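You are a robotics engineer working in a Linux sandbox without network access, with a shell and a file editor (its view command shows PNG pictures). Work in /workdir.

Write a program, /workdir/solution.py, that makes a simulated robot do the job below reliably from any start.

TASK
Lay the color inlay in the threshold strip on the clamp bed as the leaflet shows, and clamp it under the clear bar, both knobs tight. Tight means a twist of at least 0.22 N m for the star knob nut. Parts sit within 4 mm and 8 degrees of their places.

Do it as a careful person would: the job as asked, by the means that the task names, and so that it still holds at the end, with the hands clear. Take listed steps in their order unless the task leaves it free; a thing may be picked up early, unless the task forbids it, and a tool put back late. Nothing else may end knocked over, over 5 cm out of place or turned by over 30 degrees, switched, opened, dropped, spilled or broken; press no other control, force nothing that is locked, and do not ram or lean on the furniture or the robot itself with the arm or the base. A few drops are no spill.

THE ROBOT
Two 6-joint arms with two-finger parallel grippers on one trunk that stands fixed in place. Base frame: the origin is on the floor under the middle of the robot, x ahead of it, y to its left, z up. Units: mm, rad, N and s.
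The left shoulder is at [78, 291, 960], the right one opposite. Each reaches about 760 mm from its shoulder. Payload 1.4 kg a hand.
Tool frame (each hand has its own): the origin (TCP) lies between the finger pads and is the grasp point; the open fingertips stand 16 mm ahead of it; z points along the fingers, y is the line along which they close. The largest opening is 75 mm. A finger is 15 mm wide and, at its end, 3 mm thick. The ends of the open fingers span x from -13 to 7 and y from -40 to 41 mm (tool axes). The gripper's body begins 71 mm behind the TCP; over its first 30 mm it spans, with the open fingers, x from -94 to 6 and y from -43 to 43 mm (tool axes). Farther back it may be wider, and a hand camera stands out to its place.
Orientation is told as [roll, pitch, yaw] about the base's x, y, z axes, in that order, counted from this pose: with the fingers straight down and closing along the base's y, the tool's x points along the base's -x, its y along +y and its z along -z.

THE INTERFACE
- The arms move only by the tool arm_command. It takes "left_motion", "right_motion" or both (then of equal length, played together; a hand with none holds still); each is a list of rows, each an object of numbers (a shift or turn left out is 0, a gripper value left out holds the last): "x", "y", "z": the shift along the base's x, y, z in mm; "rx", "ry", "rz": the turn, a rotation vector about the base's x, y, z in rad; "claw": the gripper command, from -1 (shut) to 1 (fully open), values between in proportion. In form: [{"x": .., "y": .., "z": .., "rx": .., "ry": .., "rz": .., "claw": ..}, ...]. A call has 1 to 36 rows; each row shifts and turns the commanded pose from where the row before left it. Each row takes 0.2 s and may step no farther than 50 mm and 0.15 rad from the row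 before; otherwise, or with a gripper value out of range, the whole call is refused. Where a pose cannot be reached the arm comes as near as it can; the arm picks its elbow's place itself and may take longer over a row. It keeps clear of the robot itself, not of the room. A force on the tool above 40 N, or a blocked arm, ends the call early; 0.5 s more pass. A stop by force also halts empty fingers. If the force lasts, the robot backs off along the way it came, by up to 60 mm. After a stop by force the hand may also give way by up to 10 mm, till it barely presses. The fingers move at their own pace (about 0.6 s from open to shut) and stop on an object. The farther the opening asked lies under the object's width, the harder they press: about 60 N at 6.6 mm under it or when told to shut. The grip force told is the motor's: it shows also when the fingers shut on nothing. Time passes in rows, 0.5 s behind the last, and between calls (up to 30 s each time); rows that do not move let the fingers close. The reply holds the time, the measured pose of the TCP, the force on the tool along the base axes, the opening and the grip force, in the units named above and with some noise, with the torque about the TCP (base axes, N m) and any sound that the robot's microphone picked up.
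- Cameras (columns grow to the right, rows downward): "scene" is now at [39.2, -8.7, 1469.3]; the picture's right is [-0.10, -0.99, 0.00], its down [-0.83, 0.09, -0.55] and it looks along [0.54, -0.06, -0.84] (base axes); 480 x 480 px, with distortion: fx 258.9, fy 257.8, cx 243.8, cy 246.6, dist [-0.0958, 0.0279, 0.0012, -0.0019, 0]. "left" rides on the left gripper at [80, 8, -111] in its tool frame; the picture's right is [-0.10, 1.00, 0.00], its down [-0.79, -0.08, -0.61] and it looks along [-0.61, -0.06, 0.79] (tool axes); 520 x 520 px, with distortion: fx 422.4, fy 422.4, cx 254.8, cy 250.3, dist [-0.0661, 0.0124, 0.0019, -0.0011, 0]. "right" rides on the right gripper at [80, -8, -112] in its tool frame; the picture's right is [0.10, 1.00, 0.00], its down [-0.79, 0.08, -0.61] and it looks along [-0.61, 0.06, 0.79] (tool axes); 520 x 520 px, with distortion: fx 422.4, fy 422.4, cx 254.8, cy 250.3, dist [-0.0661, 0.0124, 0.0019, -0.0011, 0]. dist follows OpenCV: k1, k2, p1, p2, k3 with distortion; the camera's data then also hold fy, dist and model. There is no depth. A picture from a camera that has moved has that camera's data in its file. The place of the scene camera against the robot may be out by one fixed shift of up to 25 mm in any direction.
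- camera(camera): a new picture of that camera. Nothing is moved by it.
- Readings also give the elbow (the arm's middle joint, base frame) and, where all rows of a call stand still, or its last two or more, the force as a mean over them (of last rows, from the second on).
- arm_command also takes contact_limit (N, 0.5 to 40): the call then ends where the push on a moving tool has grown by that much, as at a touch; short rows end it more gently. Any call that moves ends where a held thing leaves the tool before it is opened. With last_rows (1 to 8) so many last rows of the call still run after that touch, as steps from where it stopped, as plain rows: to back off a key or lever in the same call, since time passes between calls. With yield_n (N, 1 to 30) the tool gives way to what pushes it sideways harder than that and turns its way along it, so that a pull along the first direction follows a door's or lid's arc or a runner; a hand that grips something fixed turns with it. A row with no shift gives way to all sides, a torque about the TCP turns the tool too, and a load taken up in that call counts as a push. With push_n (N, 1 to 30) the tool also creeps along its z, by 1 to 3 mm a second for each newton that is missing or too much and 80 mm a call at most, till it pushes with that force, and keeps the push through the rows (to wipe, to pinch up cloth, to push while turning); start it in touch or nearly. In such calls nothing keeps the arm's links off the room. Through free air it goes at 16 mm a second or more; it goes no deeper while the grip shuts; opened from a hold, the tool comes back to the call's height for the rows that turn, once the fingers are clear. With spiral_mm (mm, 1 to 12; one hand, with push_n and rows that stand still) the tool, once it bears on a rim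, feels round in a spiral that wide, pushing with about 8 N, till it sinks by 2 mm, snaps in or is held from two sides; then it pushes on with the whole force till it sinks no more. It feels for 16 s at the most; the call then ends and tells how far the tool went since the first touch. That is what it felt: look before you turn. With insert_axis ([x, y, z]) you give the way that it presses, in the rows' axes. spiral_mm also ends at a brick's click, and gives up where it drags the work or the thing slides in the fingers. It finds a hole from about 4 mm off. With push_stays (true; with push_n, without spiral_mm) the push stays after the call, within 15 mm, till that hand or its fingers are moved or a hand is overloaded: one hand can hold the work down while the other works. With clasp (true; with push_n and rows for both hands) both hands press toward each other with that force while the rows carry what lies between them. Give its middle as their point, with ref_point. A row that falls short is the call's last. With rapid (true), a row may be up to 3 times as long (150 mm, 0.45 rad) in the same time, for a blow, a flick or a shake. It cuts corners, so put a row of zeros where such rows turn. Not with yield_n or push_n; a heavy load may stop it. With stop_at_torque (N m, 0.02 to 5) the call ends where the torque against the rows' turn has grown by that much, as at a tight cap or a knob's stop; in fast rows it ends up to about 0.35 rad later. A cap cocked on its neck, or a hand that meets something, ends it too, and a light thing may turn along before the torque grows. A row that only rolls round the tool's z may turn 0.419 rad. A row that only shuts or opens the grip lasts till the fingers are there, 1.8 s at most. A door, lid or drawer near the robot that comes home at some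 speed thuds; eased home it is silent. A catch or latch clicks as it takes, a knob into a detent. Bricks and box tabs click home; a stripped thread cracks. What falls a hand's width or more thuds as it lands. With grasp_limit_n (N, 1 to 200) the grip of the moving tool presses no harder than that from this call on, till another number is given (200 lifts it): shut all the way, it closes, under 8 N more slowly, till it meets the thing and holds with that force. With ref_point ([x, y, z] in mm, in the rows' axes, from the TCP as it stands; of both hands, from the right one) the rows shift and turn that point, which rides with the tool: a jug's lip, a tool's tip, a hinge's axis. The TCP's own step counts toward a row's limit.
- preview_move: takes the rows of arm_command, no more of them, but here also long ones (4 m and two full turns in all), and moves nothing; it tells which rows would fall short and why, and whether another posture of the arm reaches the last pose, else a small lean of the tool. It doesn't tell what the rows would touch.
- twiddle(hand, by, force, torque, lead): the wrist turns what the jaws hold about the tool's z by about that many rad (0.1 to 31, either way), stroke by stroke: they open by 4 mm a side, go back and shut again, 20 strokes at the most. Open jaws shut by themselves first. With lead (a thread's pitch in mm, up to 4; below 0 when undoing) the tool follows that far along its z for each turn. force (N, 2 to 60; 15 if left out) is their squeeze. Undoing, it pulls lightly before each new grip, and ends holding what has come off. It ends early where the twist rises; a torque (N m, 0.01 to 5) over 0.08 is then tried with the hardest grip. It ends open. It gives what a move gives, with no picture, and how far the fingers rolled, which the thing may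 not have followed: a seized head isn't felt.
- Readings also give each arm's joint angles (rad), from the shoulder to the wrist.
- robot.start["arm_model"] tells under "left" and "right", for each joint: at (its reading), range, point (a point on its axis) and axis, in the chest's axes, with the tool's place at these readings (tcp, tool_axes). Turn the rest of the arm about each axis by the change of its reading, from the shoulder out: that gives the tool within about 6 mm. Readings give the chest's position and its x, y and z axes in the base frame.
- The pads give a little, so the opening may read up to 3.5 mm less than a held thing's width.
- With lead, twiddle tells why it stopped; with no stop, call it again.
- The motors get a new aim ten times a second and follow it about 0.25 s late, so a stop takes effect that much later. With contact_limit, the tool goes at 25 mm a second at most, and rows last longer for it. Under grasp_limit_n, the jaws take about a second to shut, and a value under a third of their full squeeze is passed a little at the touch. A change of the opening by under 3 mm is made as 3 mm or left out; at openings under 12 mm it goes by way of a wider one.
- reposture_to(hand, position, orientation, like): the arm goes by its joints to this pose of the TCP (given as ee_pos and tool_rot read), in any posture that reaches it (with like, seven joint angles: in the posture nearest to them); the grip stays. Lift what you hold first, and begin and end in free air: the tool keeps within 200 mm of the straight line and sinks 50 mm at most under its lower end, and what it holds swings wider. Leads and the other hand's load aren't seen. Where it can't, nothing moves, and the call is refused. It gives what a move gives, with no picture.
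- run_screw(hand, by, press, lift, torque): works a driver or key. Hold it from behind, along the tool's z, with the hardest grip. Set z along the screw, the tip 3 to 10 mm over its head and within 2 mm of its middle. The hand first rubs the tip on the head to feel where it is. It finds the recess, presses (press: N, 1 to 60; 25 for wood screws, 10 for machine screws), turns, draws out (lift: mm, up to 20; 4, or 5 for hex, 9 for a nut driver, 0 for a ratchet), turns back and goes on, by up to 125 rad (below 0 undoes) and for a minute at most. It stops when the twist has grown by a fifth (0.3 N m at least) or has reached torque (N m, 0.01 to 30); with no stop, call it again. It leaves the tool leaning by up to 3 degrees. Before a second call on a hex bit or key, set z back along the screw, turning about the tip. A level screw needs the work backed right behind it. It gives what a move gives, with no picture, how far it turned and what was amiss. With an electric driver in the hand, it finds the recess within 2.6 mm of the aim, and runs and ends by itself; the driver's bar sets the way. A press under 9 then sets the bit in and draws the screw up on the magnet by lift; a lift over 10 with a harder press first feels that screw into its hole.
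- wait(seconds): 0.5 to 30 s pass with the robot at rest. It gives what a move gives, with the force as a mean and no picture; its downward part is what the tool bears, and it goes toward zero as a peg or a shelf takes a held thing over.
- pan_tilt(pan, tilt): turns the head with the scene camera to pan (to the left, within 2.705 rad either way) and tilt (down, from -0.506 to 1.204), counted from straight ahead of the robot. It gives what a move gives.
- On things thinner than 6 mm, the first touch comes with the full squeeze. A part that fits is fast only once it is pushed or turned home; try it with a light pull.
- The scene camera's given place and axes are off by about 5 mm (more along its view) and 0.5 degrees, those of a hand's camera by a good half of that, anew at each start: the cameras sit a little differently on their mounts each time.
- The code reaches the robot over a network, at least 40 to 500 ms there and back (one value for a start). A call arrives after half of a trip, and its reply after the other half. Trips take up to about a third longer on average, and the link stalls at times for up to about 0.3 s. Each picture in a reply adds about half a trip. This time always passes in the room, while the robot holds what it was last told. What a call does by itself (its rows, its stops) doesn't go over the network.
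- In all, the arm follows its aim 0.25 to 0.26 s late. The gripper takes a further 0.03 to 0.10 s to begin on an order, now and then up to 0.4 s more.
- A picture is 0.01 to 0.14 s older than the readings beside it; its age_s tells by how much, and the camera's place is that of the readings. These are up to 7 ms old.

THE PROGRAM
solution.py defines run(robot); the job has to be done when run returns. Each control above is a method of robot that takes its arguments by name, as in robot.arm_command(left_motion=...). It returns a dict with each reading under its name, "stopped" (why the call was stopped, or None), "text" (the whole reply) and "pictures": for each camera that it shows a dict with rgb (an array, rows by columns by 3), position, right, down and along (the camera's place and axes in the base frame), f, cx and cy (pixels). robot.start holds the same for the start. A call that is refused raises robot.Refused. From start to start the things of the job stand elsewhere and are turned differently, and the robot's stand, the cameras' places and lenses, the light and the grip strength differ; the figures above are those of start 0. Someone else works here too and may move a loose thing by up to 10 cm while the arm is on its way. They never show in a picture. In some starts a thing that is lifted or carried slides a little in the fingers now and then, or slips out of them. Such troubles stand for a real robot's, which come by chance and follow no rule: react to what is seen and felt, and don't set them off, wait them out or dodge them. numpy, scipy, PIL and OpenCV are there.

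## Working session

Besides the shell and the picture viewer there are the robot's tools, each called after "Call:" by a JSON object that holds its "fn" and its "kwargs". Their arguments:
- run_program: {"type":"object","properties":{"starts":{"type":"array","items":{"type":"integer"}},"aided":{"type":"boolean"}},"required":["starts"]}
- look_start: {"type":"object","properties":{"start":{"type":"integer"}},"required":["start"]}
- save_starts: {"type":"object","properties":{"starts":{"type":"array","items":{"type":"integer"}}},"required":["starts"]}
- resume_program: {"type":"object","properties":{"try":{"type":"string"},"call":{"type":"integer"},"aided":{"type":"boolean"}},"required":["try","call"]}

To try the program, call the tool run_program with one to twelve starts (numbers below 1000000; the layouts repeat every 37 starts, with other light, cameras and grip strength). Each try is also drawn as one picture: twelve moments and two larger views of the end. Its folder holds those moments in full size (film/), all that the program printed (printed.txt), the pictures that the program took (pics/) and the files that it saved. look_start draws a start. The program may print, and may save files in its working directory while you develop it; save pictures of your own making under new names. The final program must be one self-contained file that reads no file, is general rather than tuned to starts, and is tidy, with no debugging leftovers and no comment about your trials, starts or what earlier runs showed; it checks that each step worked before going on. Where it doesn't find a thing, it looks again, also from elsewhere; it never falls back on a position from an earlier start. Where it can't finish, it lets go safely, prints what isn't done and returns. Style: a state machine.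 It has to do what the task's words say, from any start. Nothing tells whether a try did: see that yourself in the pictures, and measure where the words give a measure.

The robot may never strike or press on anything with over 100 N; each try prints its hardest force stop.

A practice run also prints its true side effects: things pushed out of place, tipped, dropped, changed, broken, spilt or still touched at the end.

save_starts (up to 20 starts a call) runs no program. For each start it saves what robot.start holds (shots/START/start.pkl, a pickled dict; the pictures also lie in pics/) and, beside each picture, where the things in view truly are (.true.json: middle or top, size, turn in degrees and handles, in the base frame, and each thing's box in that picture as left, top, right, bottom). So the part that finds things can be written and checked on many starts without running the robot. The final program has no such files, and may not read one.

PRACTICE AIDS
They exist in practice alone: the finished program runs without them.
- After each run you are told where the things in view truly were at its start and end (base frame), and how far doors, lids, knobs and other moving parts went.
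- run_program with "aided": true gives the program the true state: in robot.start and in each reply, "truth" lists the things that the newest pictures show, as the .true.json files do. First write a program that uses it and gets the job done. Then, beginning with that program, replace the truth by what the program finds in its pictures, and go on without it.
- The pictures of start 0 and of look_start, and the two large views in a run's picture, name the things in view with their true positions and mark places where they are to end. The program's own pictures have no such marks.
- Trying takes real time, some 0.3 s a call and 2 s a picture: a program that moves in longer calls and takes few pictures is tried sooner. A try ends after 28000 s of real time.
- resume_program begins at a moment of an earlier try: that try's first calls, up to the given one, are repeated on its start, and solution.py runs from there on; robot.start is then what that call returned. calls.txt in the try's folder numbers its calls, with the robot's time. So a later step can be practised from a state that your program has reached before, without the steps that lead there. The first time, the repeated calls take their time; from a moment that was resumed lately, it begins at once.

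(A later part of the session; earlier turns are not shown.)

```bash
cd /workdir && cat src/40_things.py; cat dev/debug.py
```

```text
# ----------------------------------------------------------------- the things of the job
# The bench frame has the base's axes, and its origin on the board under the middle of the bed.
# Each thing's own frame has its length along x and its origin in the middle of its underside.

BOARD_HEIGHT, TABLE = 752.0, -12.0
BED_TOP, STUD_TOP, STUD_PLACE, STUD_RADIUS = 20.0, 60.3, 152.3, 4.0
STRIP_SIZE, GROOVE_SIZE = (264.0, 56.0, 12.0), (241.4, 30.6, 3.0)
GROOVE_FLOOR = STRIP_SIZE[2] - GROOVE_SIZE[2]
BAR_SIZE = (336.0, 34.0, 12.0)
PIECE_WIDTH, PIECE_HEIGHT, JOINT = 29.6, 12.1, 0.2
KNOB_HEIGHT, HUB_HEIGHT, HUB_RADIUS, LOBE_RADIUS, PITCH = 23.0, 11.3, 9.7, 19.4, 1.25
ACROSS = pose(R=rot_z(-math.pi / 2))
HALF_TURN = pose(R=rot_z(math.pi))

BED = Solid(box(92.5, 340.8, 3.4, BED_TOP - 1.8), 4.0, fillet=1.8)
BOARD = Solid(np.add(box(310.0, 800.0, TABLE, 0.0), (-20, 0, 0)), 6.0)
PINS = [Solid(lathe([(4, BED_TOP), (4, BED_TOP + 4.5), (2, BED_TOP + 7.8)], centre), 1.5)
        for centre in [(0, 136.9), (0, -136.9), *itertools.product((-32.7, 32.7), (-95.2, 95.2))]]
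STUDS = [Solid(lathe([(STUD_RADIUS, BED_TOP), (STUD_RADIUS, STUD_TOP - 1.5), (3, STUD_TOP)], (0, y)), 2.0)
         for y in (STUD_PLACE, -STUD_PLACE)]

# The leaflet's pattern, in the order of laying: for the left half of the groove, each piece's
# middle and the ends of its far and near sides. The right half is the same, turned half round.
PATTERN = [
    ("black", -105, (-15, 15), (-15, 3)),
    ("pink", -84, (-6, 18), (-18, 6)),
    ("green", -60, (-6, 6), (-18, 18)),
    ("brown", -36, (-18, 18), (-6, 6)),
    ("blue", -12, (-6, 18), (-18, 6)),
]

# Hues of level faces against the board's wood, and what is added on a side, over wood or table.
HUES = {
    "wood": (0, 0, -0.1), "shaded wood": (0.04, -0.12, -0.9), "table": (-0.15, 0.23, -0.15),
    "orange": (0.55, -0.4, -0.5), "white": (-0.13, 0.22, 0.3), "black": (-0.11, 0.21, -0.8),
    "pink": (0.1, 0.19, 0.0), "green": (-0.27, -0.12, -0.12), "brown": (0.2, -0.02, -0.45),
    "blue": (-0.36, 0.46, -0.26),
}
SHADES = np.array([(0.15, -0.2, -0.85), (0.02, -0.03, -0.85)])
HUE_WEIGHTS = np.array([1.0, 1.0, 0.3])


Jaw = collections.namedtuple("Jaw", "axis centre half_height shifts skews fit_to_lay")


class Kind:
    """The shape and colour of a loose part, the ways in which it can lie and the ways to grip it."""

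    def __init__(self, name, colour, solids, downs, period, jaws, force):
        self.name, self.colour, self.solids, self.period = name, colour, solids, period
        self.jaws, self.force = jaws, force
        self.corners = np.vstack([solid.corners for solid in solids])
        self.height = self.corners[:, 2].max()
        self.radius = np.linalg.norm(self.corners[:, :2], axis=1).max()
        self.long, self.middle = self.radius > 50, self.height / 2 * UP
        self.rim = np.vstack([self.corners, *(solid.points for solid in solids)])
        self.surface = np.vstack([self.corners[::1 + len(self.corners) // 20], self.rim[len(self.corners)::3]])
        self.edged = solids
        turns = np.cross(downs, -UP) + (1e-9, 0, 0)
        self.rests = rot_exp(unit(turns) * np.arccos(unit(downs) @ -UP)[:, None])
        ups = self.rests[:, 2]
        self.crowns = self.middle + 0.9 * ups * (ups @ (self.corners - self.middle).T).max(axis=1, keepdims=True)

    def likeness(self, colours, wood):
        """From 0 to 1, how well the colours suit some face of this kind."""
        off, misfits = (hues(colours) - wood - HUES[self.colour]) * HUE_WEIGHTS, []
        for shade in SHADES * HUE_WEIGHTS:
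            depth = np.clip(off @ shade / (shade @ shade), -0.2, 1.3)
            misfits.append(((off - depth[..., None] * shade) ** 2).sum(-1))
        return np.exp(-(np.minimum(*misfits) / 0.17 ** 2) ** 2)


class Piece(Kind):
    def __init__(self, colour, middle, far, near):
        half, level = PIECE_WIDTH / 2, PIECE_HEIGHT / 2
        outline = np.array([(far[0], half), (far[1], half), (near[1], -half), (near[0], -half)], float)
        outline[:, 0] += JOINT * np.array([1, -1, -1, 1])
        sides = unit((np.roll(outline, -1, axis=0) - outline) @ [(0, 1, 0), (-1, 0, 0)])
        period = math.pi if far[0] == -near[1] else math.tau
        centre = np.r_[max(far[0], near[0]) + min(far[1], near[1]), 0, 2 * level] / 2
        jaws = [Jaw(sides[0], centre, level, (-2.5, 0, 2.5), (0, 12, -12, 22, -22), True),
                Jaw(unit(sides[1] - sides[3]), centre * (0.5, 1, 1), level, (0,), (0, 12, -12), False),
                Jaw(UP, centre, 12, (0,), (0, 15, -15, 30, -30), False)]
        solid = Solid(prism(outline, 0, PIECE_HEIGHT), 3.0)
        super().__init__(colour + " piece", colour, [solid], [-UP, UP, *sides], period, jaws, 14)
        outward = (GROOVE_SIZE[0] - 240) / 2 + 2 * JOINT * (middle + 120) / 24
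        seat = pose((middle - outward, 0, GROOVE_FLOOR))
        self.seats = [seat, HALF_TURN @ seat]
        self.slant = (far[0] - near[0]) / (2 * half)


class Knob(Kind):
    def __init__(self):
        turns = degrees(-20, 20, 8)
        lobe = (LOBE_RADIUS - 1.9 + 1.9 * np.cos(6 * turns))[:, None] * np.stack([np.cos(turns), np.sin(turns)], axis=1)
        pair = np.array(prism([*lobe, *-lobe], HUB_HEIGHT, KNOB_HEIGHT - 1.1))
        star = [Solid(pair @ rot_z(turn), 4.0, beyond=16.3) for turn in degrees(0, 120, 60)]
        hub = Solid(lathe([(HUB_RADIUS, 0), (HUB_RADIUS, KNOB_HEIGHT)], sides=12), 30.0)
        jaws = [Jaw(rot_z(turn)[:, 0], (HUB_HEIGHT + 2) * UP, 6, (0,), (0, 12, -12), True) for turn in degrees(30, 150, 60)]
        downs = [-UP, UP, (0, 1, 0), (0, 0.88, -0.47)]
        super().__init__("knob", "black", [*star, hub], downs, math.pi / 3, jaws, 20)
        self.edged = star


class Slab(Kind):
    def __init__(self, name, colour, size, skews):
        jaws = [Jaw(np.eye(3)[1], size[2] / 2 * UP, size[2] / 2, np.arange(-120, 121, 20), skews, True)]
        super().__init__(name, colour, [Solid(box(*size[:2], 0, size[2]), 3.0)], [-UP], math.pi, jaws, 60)
        self.size = size


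class Strip(Slab):
    def __init__(self):
        super().__init__("strip", "white", STRIP_SIZE, (0, 8, -8))
        (length, width, height), (long, wide, _) = STRIP_SIZE, GROOVE_SIZE
        rims = [np.add(box(length, (width - wide) / 2, 0, height), (0, k * (width + wide) / 4, 0)) for k in (1, -1)]
        rims += [np.add(box((length - long) / 2, width, 0, height), (k * (length + long) / 4, 0, 0)) for k in (1, -1)]
        self.edged = [self.solids[0], Solid(box(long, wide, GROOVE_FLOOR, height), 3.1).hollowed()]
        self.solids = [Solid(corners, 1e3) for corners in (box(length, width, 0, GROOVE_FLOOR), *rims)]


class Thing:
    """A loose part, with its pose on the bench where that is known.

    A laid piece has a seat in the strip's frame, and was last seen short of that by a gap.
    """

    def __init__(self, kind):
        self.kind, self.T, self.last_place, self.laid = kind, None, None, False
        self.seat, self.gap = np.eye(4), 0.0

    def forget(self):
        if self.T is not None:
            self.last_place = self.middle
        self.T, self.laid = None, False

    @property
    def middle(self):
        return apply(self.T, self.kind.middle)


PIECES = [Piece(*row) for row in PATTERN]
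KNOB, STRIP, BAR = Knob(), Strip(), Slab("bar", None, BAR_SIZE, range(-30, 31, 6))

# One finger, with y counted outward from its pad.
FINGER_OUTER = np.array([[5.64, 3.22, 13.17], [5.84, 7.55, -11.96], [6.13, 24.87, -53.99]])
FINGER_INNER = np.array([[-7.49, -0.52, 12.38], [-51.3, 2.24, -35.8]])
FINGER_TIP = np.array([[4.22, 0.21, 16.97], [4.92, 2.03, 18.02]])
FINGER_LENGTH, HEEL = 17.0, (-93.0, 0.0, -54.0)


def both_fingers(points, opening):
    points = np.asarray(points, float) + (0, opening / 2, 0)
    return points, points * (1, -1, 1)


import pickle, time as _time
VIEWS = []
_LOG = []
np.set_printoptions(precision=1, suppress=True, linewidth=200)
def log(*a):
    if not _LOG: _LOG.append(open("dbg.txt", "w"))
    print(*[round(float(x), 2) if isinstance(x, (float, np.floating)) else x for x in a], file=_LOG[0], flush=True)
def show(x):
    return np.r_[x[:3], np.degrees(x[3:])]
def record(view, name, arm=None):
    d = dict(name=name, rgb=view.image.astype(np.uint8), T=view.T.copy(), told=view.told, focal=view.focal, centre=view.centre, dist=view.dist, free=np.packbits(view.free))
    if arm is not None:
        d.update(tool=arm.tool, mount=arm.mount, opening=arm.opening, q=arm.q, base=arm.model.base, pinned=view.pinned)
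    view.index = len(VIEWS)
    VIEWS.append(None)
    with open("views.pkl", "ab") as f: pickle.dump(d, f)
TAG=['']
def trace(arm, r):
    if not hasattr(arm,'aim'): return
    n=arm.name
    d=dict(name=n, tag=TAG[0], call=_N[0], aim=arm.aim, q=arm.q, j=np.delete(r[n+'_joint angles'],2), sag=arm.lag.sag, drag=arm.lag.drag, friction=arm.lag.friction, F=np.array(r[n+'_wrist_force']), M=arm.moment, opening=arm.opening, tool=arm.tool, text=r['text'] if TAG[0] else '')
    with open("trace.pkl","ab") as f: pickle.dump(d,f)
def describe(T):
    y=T[:3,1]; yaw=np.arctan2(-y[0],y[1]); roll=np.arcsin(y[2]); z=(rot_z(yaw)@rot_x(roll)).T@T[:3,2]
    return 'y%d l%d r%d'%tuple(np.rint(np.degrees([yaw,np.arctan2(-z[0],-z[2]),roll])))

_N=[0,0.0]
import resource
def CALLS(): return "call %d t=%d" % tuple(_N) + " cpu=%d rss=%d" % (_time.process_time(), resource.getrusage(resource.RUSAGE_SELF).ru_maxrss/1024)
class Counted:
    def __init__(self, robot): self._r=robot; self.start=robot.start; self.Refused=robot.Refused
    def __getattr__(self, name):
        def f(**k):
            r=getattr(self._r,name)(**k); _N[0]+=1; _N[1]=r.get("t",_N[1])
            if r.get("sound") or "sound" in r["text"].lower() and "none" not in r["text"].lower().split("sound")[1][:12]: log("   SOUND", r["text"].lower().split("sound")[1][:90].replace("\n"," | "))
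            odd=[l for l in r["text"].split("\n") if l and not l.startswith(("t:","left_","right_","chest","head","left joints","right joints","stops so far","stopped in"))]
            if odd and name=="arm_command": log("   TEXT",odd)
            if r.get("stopped"): log("   STOPPED", r["stopped"])
            return r
        return f
def run(robot):
    Job(Counted(robot)).run()

def snapshot(job, state):
    if state.name not in ("CHOOSE","LAY","TAKE","FETCH","RECOVER","FIND","TIGHTEN"): return
    b=job.bench; ix=lambda t: None if t is None else b.things.index(t)
    d=dict(state=state.name, inspected=job.inspected, crowded=job.crowded, red=b.bed_redness, light=b.light, things=[{k:v for k,v in t.__dict__.items() if k!="kind"} for t in b.things],
           done=[(STEPS.index(s),ix(t)) for s,t in job.done.items()], step=job.step and STEPS.index(job.step), thing=ix(job.thing), arm=job.arm and job.arm.name,
           arms=[dict(model=a.model.__dict__, lag=a.lag.__dict__, held=ix(a.held), own={k:v for k,v in a.__dict__.items() if k not in("robot","model","lag","held")}) for a in b.arms])
    with open("snaps.pkl","ab") as f: pickle.dump((_N[0],d),f)
def restore(robot, blob):
    import base64, zlib
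    n,d=pickle.loads(zlib.decompress(base64.b64decode(blob))); _N[0]=n
    robot=Counted(robot); st=dict(robot.start); st["pictures"]={k:robot._r.camera(camera=k)["pictures"][k] for k in ("left","right")}; robot.start=st; _N[0]+=2
    job=Job(robot); b=job.bench; b.bed_redness,b.light=d["red"],d.get("light") or {k:(w,w@TINT-0.02,240.) for k,w in d["wood"].items()}
    for t,x in zip(b.things,d["things"]): t.__dict__.update(x)
    for a,x in zip(b.arms,d["arms"]):
        a.model.__dict__.update(x["model"]); a.lag.__dict__.update(x["lag"]); a.__dict__.update(x["own"]); a.held=None if x["held"] is None else b.things[x["held"]]
        if a.name==d["arm"]: job.arm=a
    job.surveyed=True; job.crowded=d.get("crowded",True); job.inspected=d.get("inspected",True)
    job.done={STEPS[s]:b.things[t] for s,t in d["done"]}
    for s,t in job.done.items():
        if s.kind is STRIP: t.T=pose(t.T[:3,3],rot_z(heading(t.T)))
        if s.kind in PIECES: t.seat=s.kind.seats[s.place]; t.T=job.worker.strip.T@t.seat
    if d["step"] is not None:
        job.step=STEPS[d["step"]]; job.thing=b.things[d["thing"]]; job.planner=Planner(b,job.thing,job.worker.place_of(*job.step))
    return job, State[d["state"]]
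PEEK=[False]
def peek(bench, arm):
    if not PEEK[0]: return
    r=bench.robot.camera(camera=arm.name); v=View(r["pictures"][arm.name]); v.T=arm.tool@arm.mount; v.pinned=False; record(v,arm.name,arm)
    log("  peek",len(VIEWS)-1,[(t["centre"],t["yaw"],t["tilt"]) for t in r.get("truth",[]) if "bar" in t["name"]])
```

```bash
cd /workdir && grep -v '^     move' runs/037_start9/dbg.txt | awk '/STATE CHOOSE .*green piece., 0/{f=1} f' | head -120 | cut -c1-190
```

```text
STATE CHOOSE ('green piece', 0) call 282 t=601 cpu=34 rss=864
STATE FIND ('green piece', 1) call 282 t=601 cpu=34 rss=864
STATE TAKE ('green piece', 1) call 282 t=601 cpu=34 rss=864
plan green piece right 3.28 y-60 l0 r0 [ -94.8 -377.8   22.8] 41.6
look 61 right (1.0, 29) at [ -98.  -380.7   69.9] moved [-0.6  0.2 -0.1  0.   0.1  0. ]
  found green piece 17.02 [ -94.4 -379.1    6. ] -59.0 0.01
plan green piece right 3.29 y-59 l0 r0 [ -95.  -378.    22.8] 41.6
     press [ 0.   0.5 -0.  -0.  -0.2 -0. ]
  at grip [-0.   0.3 -0.4 -0.  -0.2 -0. ]
  closed 29.4 [ 0.4  0.5 -0.3 -0.1 -0.4 -0. ]
look 62 right (1.0, 35) at [ -93.6 -376.5   50.4] moved [ 0.1  1.2 -0.3  0.1  0.1  0.1]
  held 1.0 34 moved [-0.6  0.4 -0.7  0.  -1.  -0.3] opening 29.4
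  laying cost inf
STATE SHIFT ('green piece', 1) call 293 t=624 cpu=36 rss=864
stage 0.78 y-90 l1 r0 [-121.8 -133.3   21.9] 0.0
look 63 right (0.99, 84) at [-120.4 -134.6   50.5] moved [0.5 0.2 0.5 0.  0.  0. ]
     press [-0.6 -0.7  1.  -0.2  0.1 -0.3]
look 64 right (0.98, 109) at [-121.1 -133.    65.2] moved [ 0.1  0.8  0.3  0.1  0.1 -0. ]
  found green piece 14.25 [-123.  -135.2    6.1] -89.68 0.01
STATE FIND ('green piece', 1) call 303 t=643 cpu=37 rss=864
STATE TAKE ('green piece', 1) call 303 t=643 cpu=37 rss=864
plan green piece right 0.76 y90 l24 r0 [-123.  -133.1   24. ] 41.6
look 65 right (0.9, 44) at [-119.2 -131.    72. ] moved [ 2.5  1.8  0.9  0.1 -0.3  0. ]
  found green piece 17.81 [-122.7 -134.6    6. ] -89.82 0.0
plan green piece right 0.8 y90 l24 r0 [-122.7 -132.5   24. ] 41.6
     press [-1.  -1.  -1.  -0.2  0.2  0. ]
     press [ 0.6  0.3  1.  -0.  -0.2  0. ]
  at grip [ 0.6  0.1  0.9 -0.  -0.2  0. ]
  closed 29.4 [ 1.3  0.3  1.1 -0.  -0.1  0.1]
look 66 right (0.96, 76) at [-122.2 -132.2   52.1] moved [ 0.1  0.6 -0.7  0.1  0.1  0. ]
  held 1.0 22 moved [ 0.4 -0.7 -0.2 -0.  -0.1 -0.7] opening 29.4
  laying cost 0.6
STATE LAY ('green piece', 1) call 315 t=674 cpu=38 rss=864
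  gap 6.0 1.75 9.4 [-109.8    1.4   36. ]
look 67 right (1.0, 77) at [ -2.5 -58.7  72. ] moved [ 0.1 -0.2 -0.1 -0.  -0.  -0. ]
  inlay 0.73 129 [-0.6  0.5  0.1  0.  -0.   0.1]
  held 1.0 22 moved [ 0.7 -0.5 -0.3 -0.4 -0.5  0.5] opening 29.4
     press [ 0.8  0.8  2.3  0.3 -0.2  0.2]
     press [-0.5 -0.2  1.4  0.5  0.3  0. ]
     press [-0.4 -0.5 -0.8 -0.5  0.2  0.3]
     press [ 0.4 -2.9 -0.3 -0.7 -0.   0.1]
look 68 right (1.0, 58) at [ -0.1 -64.8  55.2] moved [-0.1  0.3  0.4  0.  -0.   0.1]
  inlay 0.92 78 [-0.5 -0.   0.1 -0.  -0.   0. ]
  set 0.27 [-0.3  0.3  1.9]
STATE CHECK ('green piece', 1) call 334 t=718 cpu=38 rss=864
look 69 right (0.94, 150) at [  1.3 -64.8  97.8] moved [-0.1  0.2  0.  -0.  -0.  -0. ]
  inlay 0.93 212 [-0.5  0.1  0.1 -0.   0.   0.1]
  lies 0.85 29 riding 1.0 34 False slide -0.11
STATE CHOOSE ('green piece', 1) call 335 t=718 cpu=39 rss=864
STATE FIND ('brown piece', 0) call 335 t=718 cpu=39 rss=864
STATE TAKE ('brown piece', 0) call 335 t=718 cpu=39 rss=864
plan brown piece right 8.7 y-118 l30 r0 [  44.8 -322.3   23.8] 52.78
look 70 right (1.0, 25) at [  46.8 -320.4   73.4] moved [ 0.4  0.7  0.1  0.  -0.   0. ]
  found brown piece 15.43 [  45.5 -320.3    6.1] -96.13 0.0
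plan brown piece right 8.7 y-118 l30 r0 [  44.6 -322.1   23.9] 52.78
     press [-1.4 -0.1 -0.7  0.1  0.2  0. ]
     press [ 1.4 -0.9  1.9 -0.1 -0.1 -0. ]
     press [-0.  -0.8  0.1  0.1 -0.   0. ]
  at grip [-0.  -0.8 -0.9  0.1 -0.   0. ]
  closed 35.0 [ 1.  -1.3 -0.5 -0.2 -0.3 -0.3]
look 71 right (1.0, 24) at [  45.9 -324.4   51.7] moved [0. 0. 0. 0. 0. 0.]
  held 0.96 27 moved [  1.   -0.3  -0.3  10.3  -0.1 -16.9] opening 35.0
  laying cost inf
STATE SHIFT ('brown piece', 0) call 347 t=742 cpu=41 rss=864
stage 4.57 y-90 l30 r1 [-120.4 -138.5   22.6] 0.0
look 72 right (0.98, 104) at [-119.  -141.    50.4] moved [0.2 0.5 0.2 0.  0.1 0. ]
     press [-0.8  0.1  0.  -0.1  0.6  0.1]
look 73 right (0.99, 93) at [-121.2 -138.8   61.9] moved [ 0.2 -0.1 -0.1  0.   0.1  0. ]
  found brown piece 15.71 [-123.5 -134.7    6.1] -70.89 0.0
STATE FIND ('brown piece', 0) call 357 t=760 cpu=41 rss=864
STATE TAKE ('brown piece', 0) call 357 t=760 cpu=41 rss=864
plan brown piece right 4.89 y-71 l30 r0 [-122.  -139.    23.8] 41.6
look 74 right (0.98, 79) at [-118.8 -140.1   71.7] moved [ 1.  -0.1  0.5  0.1 -0.1 -0.1]
  found brown piece 15.67 [-123.4 -135.     6. ] -70.04 0.0
plan brown piece right 5.0 y-70 l30 r0 [-121.9 -139.2   23.8] 41.6
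     press [-1.1 -0.3  0.2 -0.2  0.6  0.2]
  at grip [-0.8 -0.1  0.9 -0.2  0.6  0.2]
  closed 29.4 [-0.1 -0.1  1.2 -0.3  0.5  0.2]
look 75 right (0.98, 110) at [-122.1 -138.8   53.5] moved [ 0.4  0.3 -0.3  0.  -0.   0. ]
  held 1.0 22 moved [-0.6  0.1  0.   0.2  0.3  0. ] opening 29.4
  laying cost 4.89
STATE LAY ('brown piece', 0) call 367 t=784 cpu=49 rss=1191
  gap 4.5 0.25 10.86 [111.5  -0.1  26.4]
look 76 right (0.97, 115) at [-1.2 30.7 72.6] moved [ 0.2  0.5  0.2  0.  -0.1  0. ]
  inlay 0.87 158 [-0.3 -0.3  0.1 -0.  -0.   0.2]
  held 0.86 19 moved [-0.6 -0.1 -0.4  0.   0.3 -0.1] opening 29.4
     press [-0.7 -0.2  0.2 -0.1  0.4  0.1]
     press [ 0.1  1.4 -1.2  0.  -0.   0. ]
     press [-1.5  2.  -2.3 -0.5 -0.4  0.3]
     press [-0.2  1.8 -1.5  0.3  0.4  0.4]
look 77 right (0.85, 74) at [-0.6 35.5 54.7] moved [-0.2 -0.1  0.4 -0.   0.  -0.1]
  inlay 0.97 144 [-0.6  0.6  0.1  0.  -0.   0.1]
  set -0.09 [-0.1  0.1  0.3]
SETBACK the right arm does not reach there
STATE RECOVER ('brown piece', 0) call 384 t=815 cpu=50 rss=1191
SETBACK the right arm does not reach there
STATE RECOVER ('brown piece', 0) call 389 t=821 cpu=50 rss=1191
SETBACK the right arm does not reach there
STATE RECOVER ('brown piece', 0) call 394 t=827 cpu=50 rss=1191
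SETBACK the right arm does not reach there
STATE RECOVER ('brown piece', 0) call 399 t=832 cpu=50 rss=1191
SETBACK the right arm does not reach there
STATE RECOVER ('brown piece', 0) call 404 t=838 cpu=50 rss=1191
SETBACK the right arm does not reach there
STATE RECOVER ('brown piece', 0) call 409 t=844 cpu=50 rss=1191
SETBACK the right arm does not reach there
STATE RECOVER ('brown piece', 0) call 414 t=849 cpu=50 rss=1191
SETBACK the right arm does not reach there
STATE RECOVER ('brown piece', 0) call 419 t=855 cpu=50 rss=1191
SETBACK the right arm does not reach there
STATE RECOVER ('brown piece', 0) call 424 t=860 cpu=50 rss=1191
SETBACK the right arm does not reach there
STATE RECOVER ('brown piece', 0) call 429 t=866 cpu=50 rss=1191
SETBACK the right arm does not reach there
STATE RECOVER ('brown piece', 0) call 434 t=871 cpu=50 rss=1191
STATE RETIRE ('brown piece', 0) call 434 t=871 cpu=50 rss=1191
```

```bash
cd /workdir && grep -v '^     move' runs/037_start16/dbg.txt | awk '/STATE FIND .*knob., 0/{f=1} f' | head -60 | cut -c1-190
```

```text
STATE FIND ('knob', 0) call 576 t=1340 cpu=80 rss=1206
STATE TAKE ('knob', 0) call 576 t=1340 cpu=80 rss=1206
plan knob left 4.83 y-67 l-30 r0 [-168.5  364.1   30.8] 46.58
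look 116 left (0.89, 166) at [-168.   363.7   71.3] moved [ 0.5  0.7 -0.5 -0.1  0.2  0. ]
  found knob 11.83 [-165.4  358.5   11.4] -5.38 0.01
plan knob left 4.9 y-65 l-30 r0 [-168.2  364.6   30.8] 46.58
     press [ 0.3  0.9 -0.1  0.2 -0.1  0.2]
  at grip [ 0.4  1.1  0.2  0.2 -0.1  0.2]
  closed 34.1 [ 0.5  1.2  0.   0.3 -0.2  0.2]
look 117 left (0.83, 124) at [-167.6  366.7   60.1] moved [ 0.   0.4  0.1 -0.1  0.2  0.2]
  held 0.95 21 moved [-0.5  1.  -0.1 -0.3 -0.4 -0.3] opening 34.1
  laying cost 3.72
STATE LAY ('knob', 0) call 586 t=1362 cpu=84 rss=1206
look 118 left (0.97, 69) at [ -7.1 150.3  96.6] moved [ 0.1  0.5 -0.3  0.   0.1  0. ]
  held 0.91 20 moved [-0.1  0.2  0.1 -0.1 -0.1  0.1] opening 34.1
     press [-0.7  0.4 -0.3  0.1 -0.  -0. ]
     press [ 0.5 -0.2  2.2 -0.1 -0.1 -0. ]
     press [ 0.3  0.4  1.1  0.1 -0.1  0.1]
SETBACK the left arm does not reach there
STATE RECOVER ('knob', 0) call 599 t=1396 cpu=84 rss=1206
SETBACK the left arm does not reach there
STATE RECOVER ('knob', 0) call 603 t=1401 cpu=84 rss=1206
SETBACK the left arm does not reach there
STATE RECOVER ('knob', 0) call 607 t=1406 cpu=84 rss=1206
SETBACK the left arm does not reach there
STATE RECOVER ('knob', 0) call 611 t=1411 cpu=84 rss=1206
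SETBACK the left arm does not reach there
STATE RECOVER ('knob', 0) call 615 t=1416 cpu=84 rss=1206
SETBACK the left arm does not reach there
STATE RECOVER ('knob', 0) call 619 t=1421 cpu=84 rss=1206
SETBACK the left arm does not reach there
STATE RECOVER ('knob', 0) call 623 t=1426 cpu=84 rss=1206
SETBACK the left arm does not reach there
STATE RECOVER ('knob', 0) call 627 t=1431 cpu=84 rss=1206
SETBACK the left arm does not reach there
STATE RECOVER ('knob', 0) call 631 t=1436 cpu=84 rss=1206
SETBACK the left arm does not reach there
STATE RECOVER ('knob', 0) call 635 t=1441 cpu=84 rss=1206
SETBACK the left arm does not reach there
STATE RECOVER ('knob', 0) call 639 t=1446 cpu=84 rss=1206
STATE RETIRE ('knob', 0) call 639 t=1446 cpu=84 rss=1206
```

```bash
cd /workdir && for s in 8 10; do echo "=== $s"; grep -v '^     move' runs/037_start$s/dbg.txt | grep -B9 -A4 "does not reach" | cut -c1-170; done
```

```text
=== 8
     press [-0.6  0.3 -0.8 -0.2  0.1  0.1]
  at grip [ 1.2 -0.2  0.7 -0.1 -0.2 -0. ]
  closed 34.5 [ 1.2 -0.4 -0.4 -0.3 -0.1  0. ]
look 137 left (1.0, 58) at [ 11.5 341.4  60.5] moved [ 0.7 -0.4 -0.6  0.1 -0.1  0. ]
  held 0.78 18 moved [-2.2  0.3 -0.8 -0.   1.1  1.6] opening 34.5
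  laying cost 0.0
STATE LAY ('knob', 0) call 576 t=1167 cpu=89 rss=854
look 138 left (0.99, 136) at [ -4.1 154.1  96.6] moved [0.  0.7 0.  0.  0.  0.1]
  held 0.68 17 moved [ -6.2  -0.   -2.3   0.2 -25.7   0.3] opening 34.5
SETBACK the left arm does not reach there
STATE RECOVER ('knob', 0) call 579 t=1173 cpu=90 rss=854
     press [ 1.  -0.1 -0.3  0.  -0.2 -0.3]
stage 0.19 y-165 l24 r0 [-125.3  -45.9   27.8] 0.0
look 139 left (0.99, 72) at [-124.7  -43.9   53.7] moved [-0.  -0.1  0.8  0.  -0.  -0.1]
--
     press [ 0.5 -0.5  1.1 -0.2 -0.1  0. ]
  at grip [ 0.9 -0.7  0.9 -0.2 -0.2 -0. ]
  closed 34.3 [ 1.5 -1.8  1.  -0.3 -0.4  0.2]
look 142 left (0.96, 110) at [-113.3  -49.2   60.2] moved [ 0.9  0.8 -0.3  0.1  0.   0. ]
  held 0.83 20 moved [-1.1 -2.4 -0.6  0.2  1.  -0.2] opening 34.3
  laying cost 0.0
STATE LAY ('knob', 0) call 605 t=1238 cpu=97 rss=1166
look 143 left (0.98, 133) at [ -2.4 151.1  99.5] moved [-0.3  0.1  0.2  0.  -0.  -0.1]
  held 0.61 17 moved [ -6.6   0.   -1.8   0.2 -26.2   0.2] opening 34.3
SETBACK the left arm does not reach there
STATE RECOVER ('knob', 0) call 608 t=1245 cpu=98 rss=1166
     press [ 1.1 -0.5 -1.2  0.1  0.   0.1]
stage 0.2 y-165 l25 r0 [-126.8  -46.4   29.3] 0.0
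look 144 left (0.98, 82) at [-122.9  -45.    57.1] moved [-0.   0.2  0.6  0.  -0.   0. ]
--
     press [-0.1  0.2  0.6 -0.1 -0.   0.1]
  at grip [-0.1  0.2 -0.4 -0.1 -0.   0.1]
  closed 34.3 [-1.2  0.4 -3.3  0.1  0.1 -0. ]
look 147 left (1.0, 101) at [-117.4  -38.    55.9] moved [-0.3  1.1 -0.1  0.1  0.1  0.1]
  held 0.87 20 moved [-0.7 -1.1 -0.   0.   0.8  0.5] opening 34.3
  laying cost 0.0
STATE LAY ('knob', 0) call 633 t=1301 cpu=104 rss=1166
look 148 left (0.97, 124) at [ -1.1 153.7  94.7] moved [ 0.9  1.7  0.   0.1 -0.1  0.1]
  held 0.65 17 moved [ -8.9  -0.3   2.7   0.1 -26.5  -0.9] opening 34.3
SETBACK the left arm does not reach there
STATE RECOVER ('knob', 0) call 636 t=1311 cpu=105 rss=1166
     press [-0.4 -1.   2.6 -0.3  0.2 -0.2]
stage 0.22 y-165 l26 r0 [-124.8  -45.9   31.3] 0.0
look 149 left (0.98, 89) at [-123.   -42.    57.5] moved [-0.4 -0.2 -0.6  0.   0.  -0.1]
--
     press [ 1.  -0.   0.6 -0.1 -0.2  0.1]
  at grip [ 1.1 -0.5  0.8  0.1 -0.1  0. ]
  closed 34.3 [ 1.6 -0.2  1.1  0.2 -0.1  0.2]
look 156 right (0.94, 32) at [-189.  -276.1   50.7] moved [ 0.2 -0.1  0.   0.  -0.  -0.1]
  held 0.73 19 moved [-0.3 -0.5 -0.7 -0.2 -1.1 -0.6] opening 34.3
  laying cost 0.0
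STATE LAY ('knob', 1) call 690 t=1436 cpu=119 rss=1166
look 157 right (0.98, 115) at [  -0.6 -153.7   97.6] moved [ 0.1  0.1 -0.1 -0.  -0.  -0. ]
  held 0.7 19 moved [ -6.9  -0.1  -1.   -0.1 -25.8   0.2] opening 34.3
SETBACK the right arm does not reach there
STATE RECOVER ('knob', 1) call 693 t=1443 cpu=120 rss=1166
     press [ 1.7  0.1  2.3  0.3 -0.6  0. ]
stage 0.23 y-90 l27 r0 [-121.9 -187.2   29.4] 0.0
look 158 right (0.98, 53) at [-123.8 -186.6   55. ] moved [ 0.2 -0.8  0.3  0.   0.  -0.1]
=== 10
  lies 0.26 9 riding 0.72 28 True slide 4.86
look 63 left (0.94, 187) at [-14.6  64.2  99. ] moved [ 0.7 -0.9  0.8  0.  -0.1 -0. ]
  inlay 0.76 320 [-0.1 -0.9 -0.  -0.  -0.1  0.1]
  lies 0.36 15 riding 0.71 30 True slide 5.0
look 64 left (0.87, 156) at [-25.7  34.2  93.2] moved [ 1.8 -1.4  2.3 -0.1 -0.2 -0.2]
  inlay 0.77 189 [-0.2 -0.5  0.2  0.1 -0.   0. ]
  lies 0.26 9 riding 1.0 34 True slide 5.08
SETBACK the green piece does not lie in its place
STATE RECOVER ('green piece', 0) call 274 t=582 cpu=45 rss=1164
SETBACK the left arm does not reach there
STATE RECOVER ('green piece', 0) call 278 t=587 cpu=45 rss=1164
SETBACK the left arm does not reach there
STATE RECOVER ('green piece', 0) call 282 t=591 cpu=45 rss=1164
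STATE CHOOSE ('green piece', 0) call 289 t=600 cpu=45 rss=1164
STATE FIND ('green piece', 0) call 289 t=600 cpu=45 rss=1164
look 65 left (0.96, 425) at [-125.8   64.7  232.2] moved [ 0.3 -1.   0.3 -0.  -0.1 -0.1]
```

```bash
cd /workdir && cat dev/lib.py dev/sheet.py dev/heldset.py dev/t_held2.py; cat src/50_fit.py
```

```text
import glob,pickle,json,sys,time
for _f in sorted(glob.glob('/workdir/src/*.py')): exec(compile(open(_f).read(),_f,'exec'))
np.set_printoptions(precision=1,suppress=True,linewidth=170)
VIEWS=[]; QUIET=[False]
def log(*a):
    if not QUIET[0]: print(*[round(float(x), 2) if isinstance(x, (float, np.floating)) else x for x in a])
def show(x): return np.r_[x[:3], np.degrees(x[3:])]
def record(*a): pass
def trace(*a): pass
def snapshot(*a): pass
def loadtrace(folder):
    out=[]
    with open(folder+'/trace.pkl','rb') as f:
        while True:
            try: out.append(pickle.load(f))
            except EOFError: return out
def loadpic(path):
    p=json.load(open(path+'.json')); p['rgb']=cv2.imread(path+'.png')[:,:,::-1].copy(); return p
def loadviews(folder):
    out=[]
    with open(folder+'/views.pkl','rb') as f:
        while True:
            try: d=pickle.load(f)
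            except EOFError: return out
            t=d['told']; v=View(dict(rgb=d['rgb'],f=d['focal'][0],fy=d['focal'][1],cx=d['centre'][0],cy=d['centre'][1],dist=d['dist'],position=t[:3,3],right=t[:3,0],down=t[:3,1],along=t[:3,2]),d['T'])
            v.free=np.unpackbits(d['free']).reshape(v.free.shape); v.d=d; v.name=d['name']; v.index=len(out); out.append(v)
def canvas(view,s=1): return cv2.resize(view.image[:,:,::-1].clip(0,255).astype(np.uint8),None,fx=s,fy=s,interpolation=cv2.INTER_CUBIC)
def dots(im,px,s=1,col=(0,255,0),r=0):
    for u,v in px:
        if abs(u)<2000 and abs(v)<2000: cv2.circle(im,(int(round((u+.5)*s-.5)),int(round((v+.5)*s-.5))),r,col,-1)
def draw(im,v,solid,T,s=1,col=(0,255,0),creases=False):
    dots(im,v.project(apply(T,edge_points(solid,apply(inverse(T),v.T[:3,3]),creases)[0])),s,col)
def tile(ims,n,path='/tmp/m.png'):
    ims=list(ims)
    while len(ims)%n: ims.append(np.zeros_like(ims[0]))
    cv2.imwrite(path,np.vstack([np.hstack(ims[i:i+n]) for i in range(0,len(ims),n)]))
BEDS={0:(567,-70),1:(517,-20),2:(517,30),3:(517,-20),4:(417,-70),5:(517,80),6:(567,30),7:(567,-20),8:(467,-20),9:(567,-20),10:(567,-20),11:(517,80),12:(567,-70),13:(467,-120),14:(467,-20),15:(517,30),16:(567,-70),17:(517,30),18:(467,80),19:(517,-70)}
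def truth(s):
    t=json.load(open(f'/workdir/shots/{s%37}/pics/000_scene.true.json'))['things']
    for x in t: x['p']=np.array(x['centre'])-[*BEDS[s%37],752]
    return t
def describe(T):
    y=T[:3,1]; yaw=np.arctan2(-y[0],y[1]); roll=np.arcsin(y[2]); z=(rot_z(yaw)@rot_x(roll)).T@T[:3,2]
    return 'y%d l%d r%d'%tuple(np.rint(np.degrees([yaw,np.arctan2(-z[0],-z[2]),roll])))
exec(open('/workdir/dev/lib.py').read())
V=loadviews(sys.argv[1]); idx=eval(sys.argv[2]) if len(sys.argv)>2 else range(len(V)); ims=[]
for i in idx:
    v=V[i]; im=canvas(v)
    if v.name!='scene':
        if len(sys.argv)<4:
            for s in [BED,BOARD,*STUDS]: draw(im,v,s,np.eye(4))
        im=im[:380][::-1,::-1].copy()
    else: im=cv2.copyMakeBorder(im[50:430],0,0,20,20,0)
    cv2.putText(im,f'{i} {v.name}',(5,370),0,.6,(255,0,0),2); ims.append(im)
tile(ims,3)
exec(open('/workdir/dev/fake.py').read())
import re,os
def cases(runs):
    """(run, snap call, view index, moved, share) for each first fit after a take that led to LAY."""
    for run in runs:
        L=open(f'runs/{run}/dbg.txt').read().split('\n')
        for i,l in enumerate(L):
            if l.startswith('STATE LAY') and L[i-1].startswith('  held') and 'piece' in l:
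                mv=np.array([float(x) for x in re.search(r'moved \[(.*)\]',L[i-1]).group(1).split()])
                j=i-2
                while not L[j].startswith('look'): j-=1
                yield run,int(re.search(r'call (\d+)',l).group(1)),int(L[j].split()[1]),mv,float(L[i-1].split()[1]),l.split("'")[1]
if __name__=='__main__':
    runs=sorted(os.path.basename(p) for p in glob.glob('runs/03[0-6]_*') if os.path.exists(p+'/dbg.txt'))
    for c in cases(runs):
        if np.linalg.norm(c[3][:3])>2.2 or c[4]<0.8: print(c)
    print(len(list(cases(runs))))
__name__='x'; exec(open('/workdir/dev/heldset.py').read())
runs=sorted(os.path.basename(p) for p in glob.glob('runs/03[0-6]_*') if os.path.exists(p+'/dbg.txt'))
C=[]; last=None
if not os.path.exists('/tmp/held.pkl'):
    for run,call,i,mv,share,name in cases(runs):
        if run!=last: V=loadviews('runs/'+run); last=run
        b=snap_bench(run,call); arm=[a for a in b.arms if a.held][0]; v=V[i]
        for u in V[max(1,i-6):i+1]:
            if u.name==v.name: pass
        b.weigh_light(v,v.name)
        x=np.r_[mv[:3],np.radians(mv[3:])]
        v.image=v.image.astype(np.uint8); v.d={k:a for k,a in v.d.items() if k!='rgb'}
        C.append(dict(run=run,call=call,i=i,mv=mv,share=share,k=PIECES.index(arm.held.kind),tool=arm.tool,exp=nudged(arm.in_hand,-x),view=v.__dict__.copy(),opening=arm.opening))
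        v.image=v.image.astype(np.float32)
    pickle.dump(C,open('/tmp/held.pkl','wb'))
C=pickle.load(open('/tmp/held.pkl','rb'))
for c in C:
    v=View.__new__(View); v.__dict__.update(c['view']); v.image=v.image.astype(np.float32); c['v']=v


# ----------------------------------------------------------------- fitting shapes to pictures

Fit = collections.namedtuple("Fit", "T information share count")


def spread(*sigmas):
    return np.diag(np.array(sigmas, float) ** 2)


def in_axes(R, doubt):
    return np.kron(np.eye(2), R) @ doubt @ np.kron(np.eye(2), R.T)


def narrowing(reach):
    return [*np.geomspace(reach, 2, 1 + int(math.log2(reach))), 2]


def fit_edges(views, T, outline, doubt, reaches, centre=None):
    """Moves a shape from pose T until its outline lies on the edges in the pictures.

    outline(view, eye, reach) yields (points, tangents, outward directions, likeness) in the shape's
    frame. doubt is the covariance of the pose about centre. The share of the fit is the part of
    the outline in sight that found its edge.
    """
    centre, prior = T if centre is None else centre, np.linalg.inv(doubt)
    information, share, count = np.zeros((6, 6)), 0.0, 0
    for reach in reaches:
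        matches, expected = [], 0
        for view in views:
            eye = apply(inverse(T), view.T[:3, 3])
            for points, tangents, out, likeness in outline(view, eye, reach):
                points, lines, strength = find_edges(view, T, points, tangents, out, reach, likeness)
                expected += len(points)
                matches.append((view.T, points[strength > 6], lines[strength > 6]))
        if sum(len(points) for _, points, _ in matches) < 6:
            return Fit(T, np.zeros((6, 6)), 0.0, 0)
        for _ in range(4):
            errors, slopes = [], []
            for camera, points, lines in matches:
                e, J = edge_errors(inverse(camera) @ T, points, lines)
                errors.append(e)
                slopes.append(J @ np.kron(np.eye(2), camera[:3, :3].T))
            e, J = np.concatenate(errors), np.vstack(slopes)
            w = 1 / (1 + (e / max(0.6, reach / 3)) ** 2) / max(1.8, reach / 3) ** 2
            information = J.T @ (J * w[:, None])
            T = nudged(T, -np.linalg.solve(information + prior, J.T @ (w * e) + prior @ offset(T, centre)))
        count = int((abs(e) < 1.2).sum())
        share = count / expected
    return Fit(T, information, share, count)


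DIRECTIONS = np.stack([np.cos(degrees(0, 345, 15)), np.sin(degrees(0, 345, 15))])


def extent(points):
    """How far a cloud of picture points reaches in each direction."""
    return (points @ DIRECTIONS).max(axis=-2)


class Blob:
    """A patch of one colour, by its extent on the camera's undistorted picture plane."""

    def __init__(self, view, mask):
        contour = max(cv2.findContours(mask, cv2.RETR_EXTERNAL, cv2.CHAIN_APPROX_NONE)[0], key=len)
        self.view, self.mask, self.area = view, mask, int(mask.sum())
        rim = contour[:, 0].astype(float)
        reach = view.rays(rim)[:, :2] @ DIRECTIONS * view.focal[0]
        self.extent = reach.max(axis=0) + 0.4
        self.whole = view.is_free(rim[reach.argmax(axis=0)] + 3 * DIRECTIONS.T, 1)
        self.middle = np.argwhere(mask).mean(axis=0)[::-1]

    def errors(self, corners, T):
        """By how many pixels the shape at T oversteps the patch; where that is cut off, only falling short counts."""
        local = apply(inverse(self.view.T) @ T, corners)
        over = extent(local[..., :2] / np.maximum(local[..., 2:], 10)) * self.view.focal[0] - self.extent
        return np.where(self.whole, over, np.minimum(over, 0))

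    def fit(self, corners, T, doubt):
        root = np.linalg.cholesky(doubt)

        def residuals(z):
            return np.r_[self.errors(corners, nudged(T, root @ z)) / 1.5, z]

        best = least_squares(residuals, np.zeros(6), loss="soft_l1", max_nfev=25)
        return nudged(T, root @ best.x), best.cost


def blobs(view, mask, smallest):
    mask = cv2.morphologyEx(mask.astype(np.uint8) & view.free, cv2.MORPH_OPEN, np.ones((3, 3), np.uint8))
    count, labels, stats, _ = cv2.connectedComponentsWithStats(mask, connectivity=4)
    found = [Blob(view, (labels == k).astype(np.uint8)) for k in range(1, count) if stats[k, 4] >= smallest]
    return sorted(found, key=lambda blob: -blob.area)


def finger_outline(opening):
    shares = np.linspace(0.15, 0.85, 12)
    edges = [(*FINGER_OUTER[:2], (0, 1, 0), shares), (*FINGER_OUTER[1:], (0, 1, 0), shares),
             (*FINGER_INNER, (0, -1, 0), shares), (*FINGER_TIP, (0, 0, 1), (0.4, 0.6))]
    points = np.vstack([between(a, b, s) for a, b, _, s in edges])
    tangents = np.vstack([np.tile(unit(b - a), (len(s), 1)) for a, b, _, s in edges])
    out = np.vstack([np.tile(o, (len(s), 1)) for _, _, o, s in edges])

    def darker_inside(inside, outside):
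        return np.clip((outside.sum(-1) - inside.sum(-1)) / 150, 0, 1) * (inside.max(-1) < 110)

    parts = [np.vstack(both_fingers(a, w)) for a, w in ((points, opening), (tangents, 0), (out, 0))]
    return lambda view, eye, reach: [(*parts, darker_inside)]


def find_mount(arm, picture):
    """Where the camera sits on the hand, from where it sees the open fingers."""
    view = View(picture, np.eye(4))
    doubt = spread(3, 3, 3, 0.002, 0.002, 0.002)
    fit = fit_edges([view], inverse(arm.told_mount), finger_outline(arm.opening), doubt, (22, 14, 8, 4, 3))
    return inverse(fit.T), fit.share


def hide_fingers(view, arm):
    covered = np.zeros_like(view.free)
    finger = np.vstack([FINGER_TIP, FINGER_OUTER, [(6, 32, -70), (-60, 2, -60)], FINGER_INNER[::-1]])
    for corners in both_fingers(finger, arm.opening):
        cv2.fillPoly(covered, [np.int32(view.pixels(apply(inverse(arm.mount), corners)))], 1)
    covered[372:] = 1
    view.free = 1 - cv2.dilate(covered, np.ones((9, 9), np.uint8))
```

```bash
cd /workdir && python3 dev/sheet.py runs/037_start8 "[137,138,143,148,156,157]" plain
```

```text
(no output)
```

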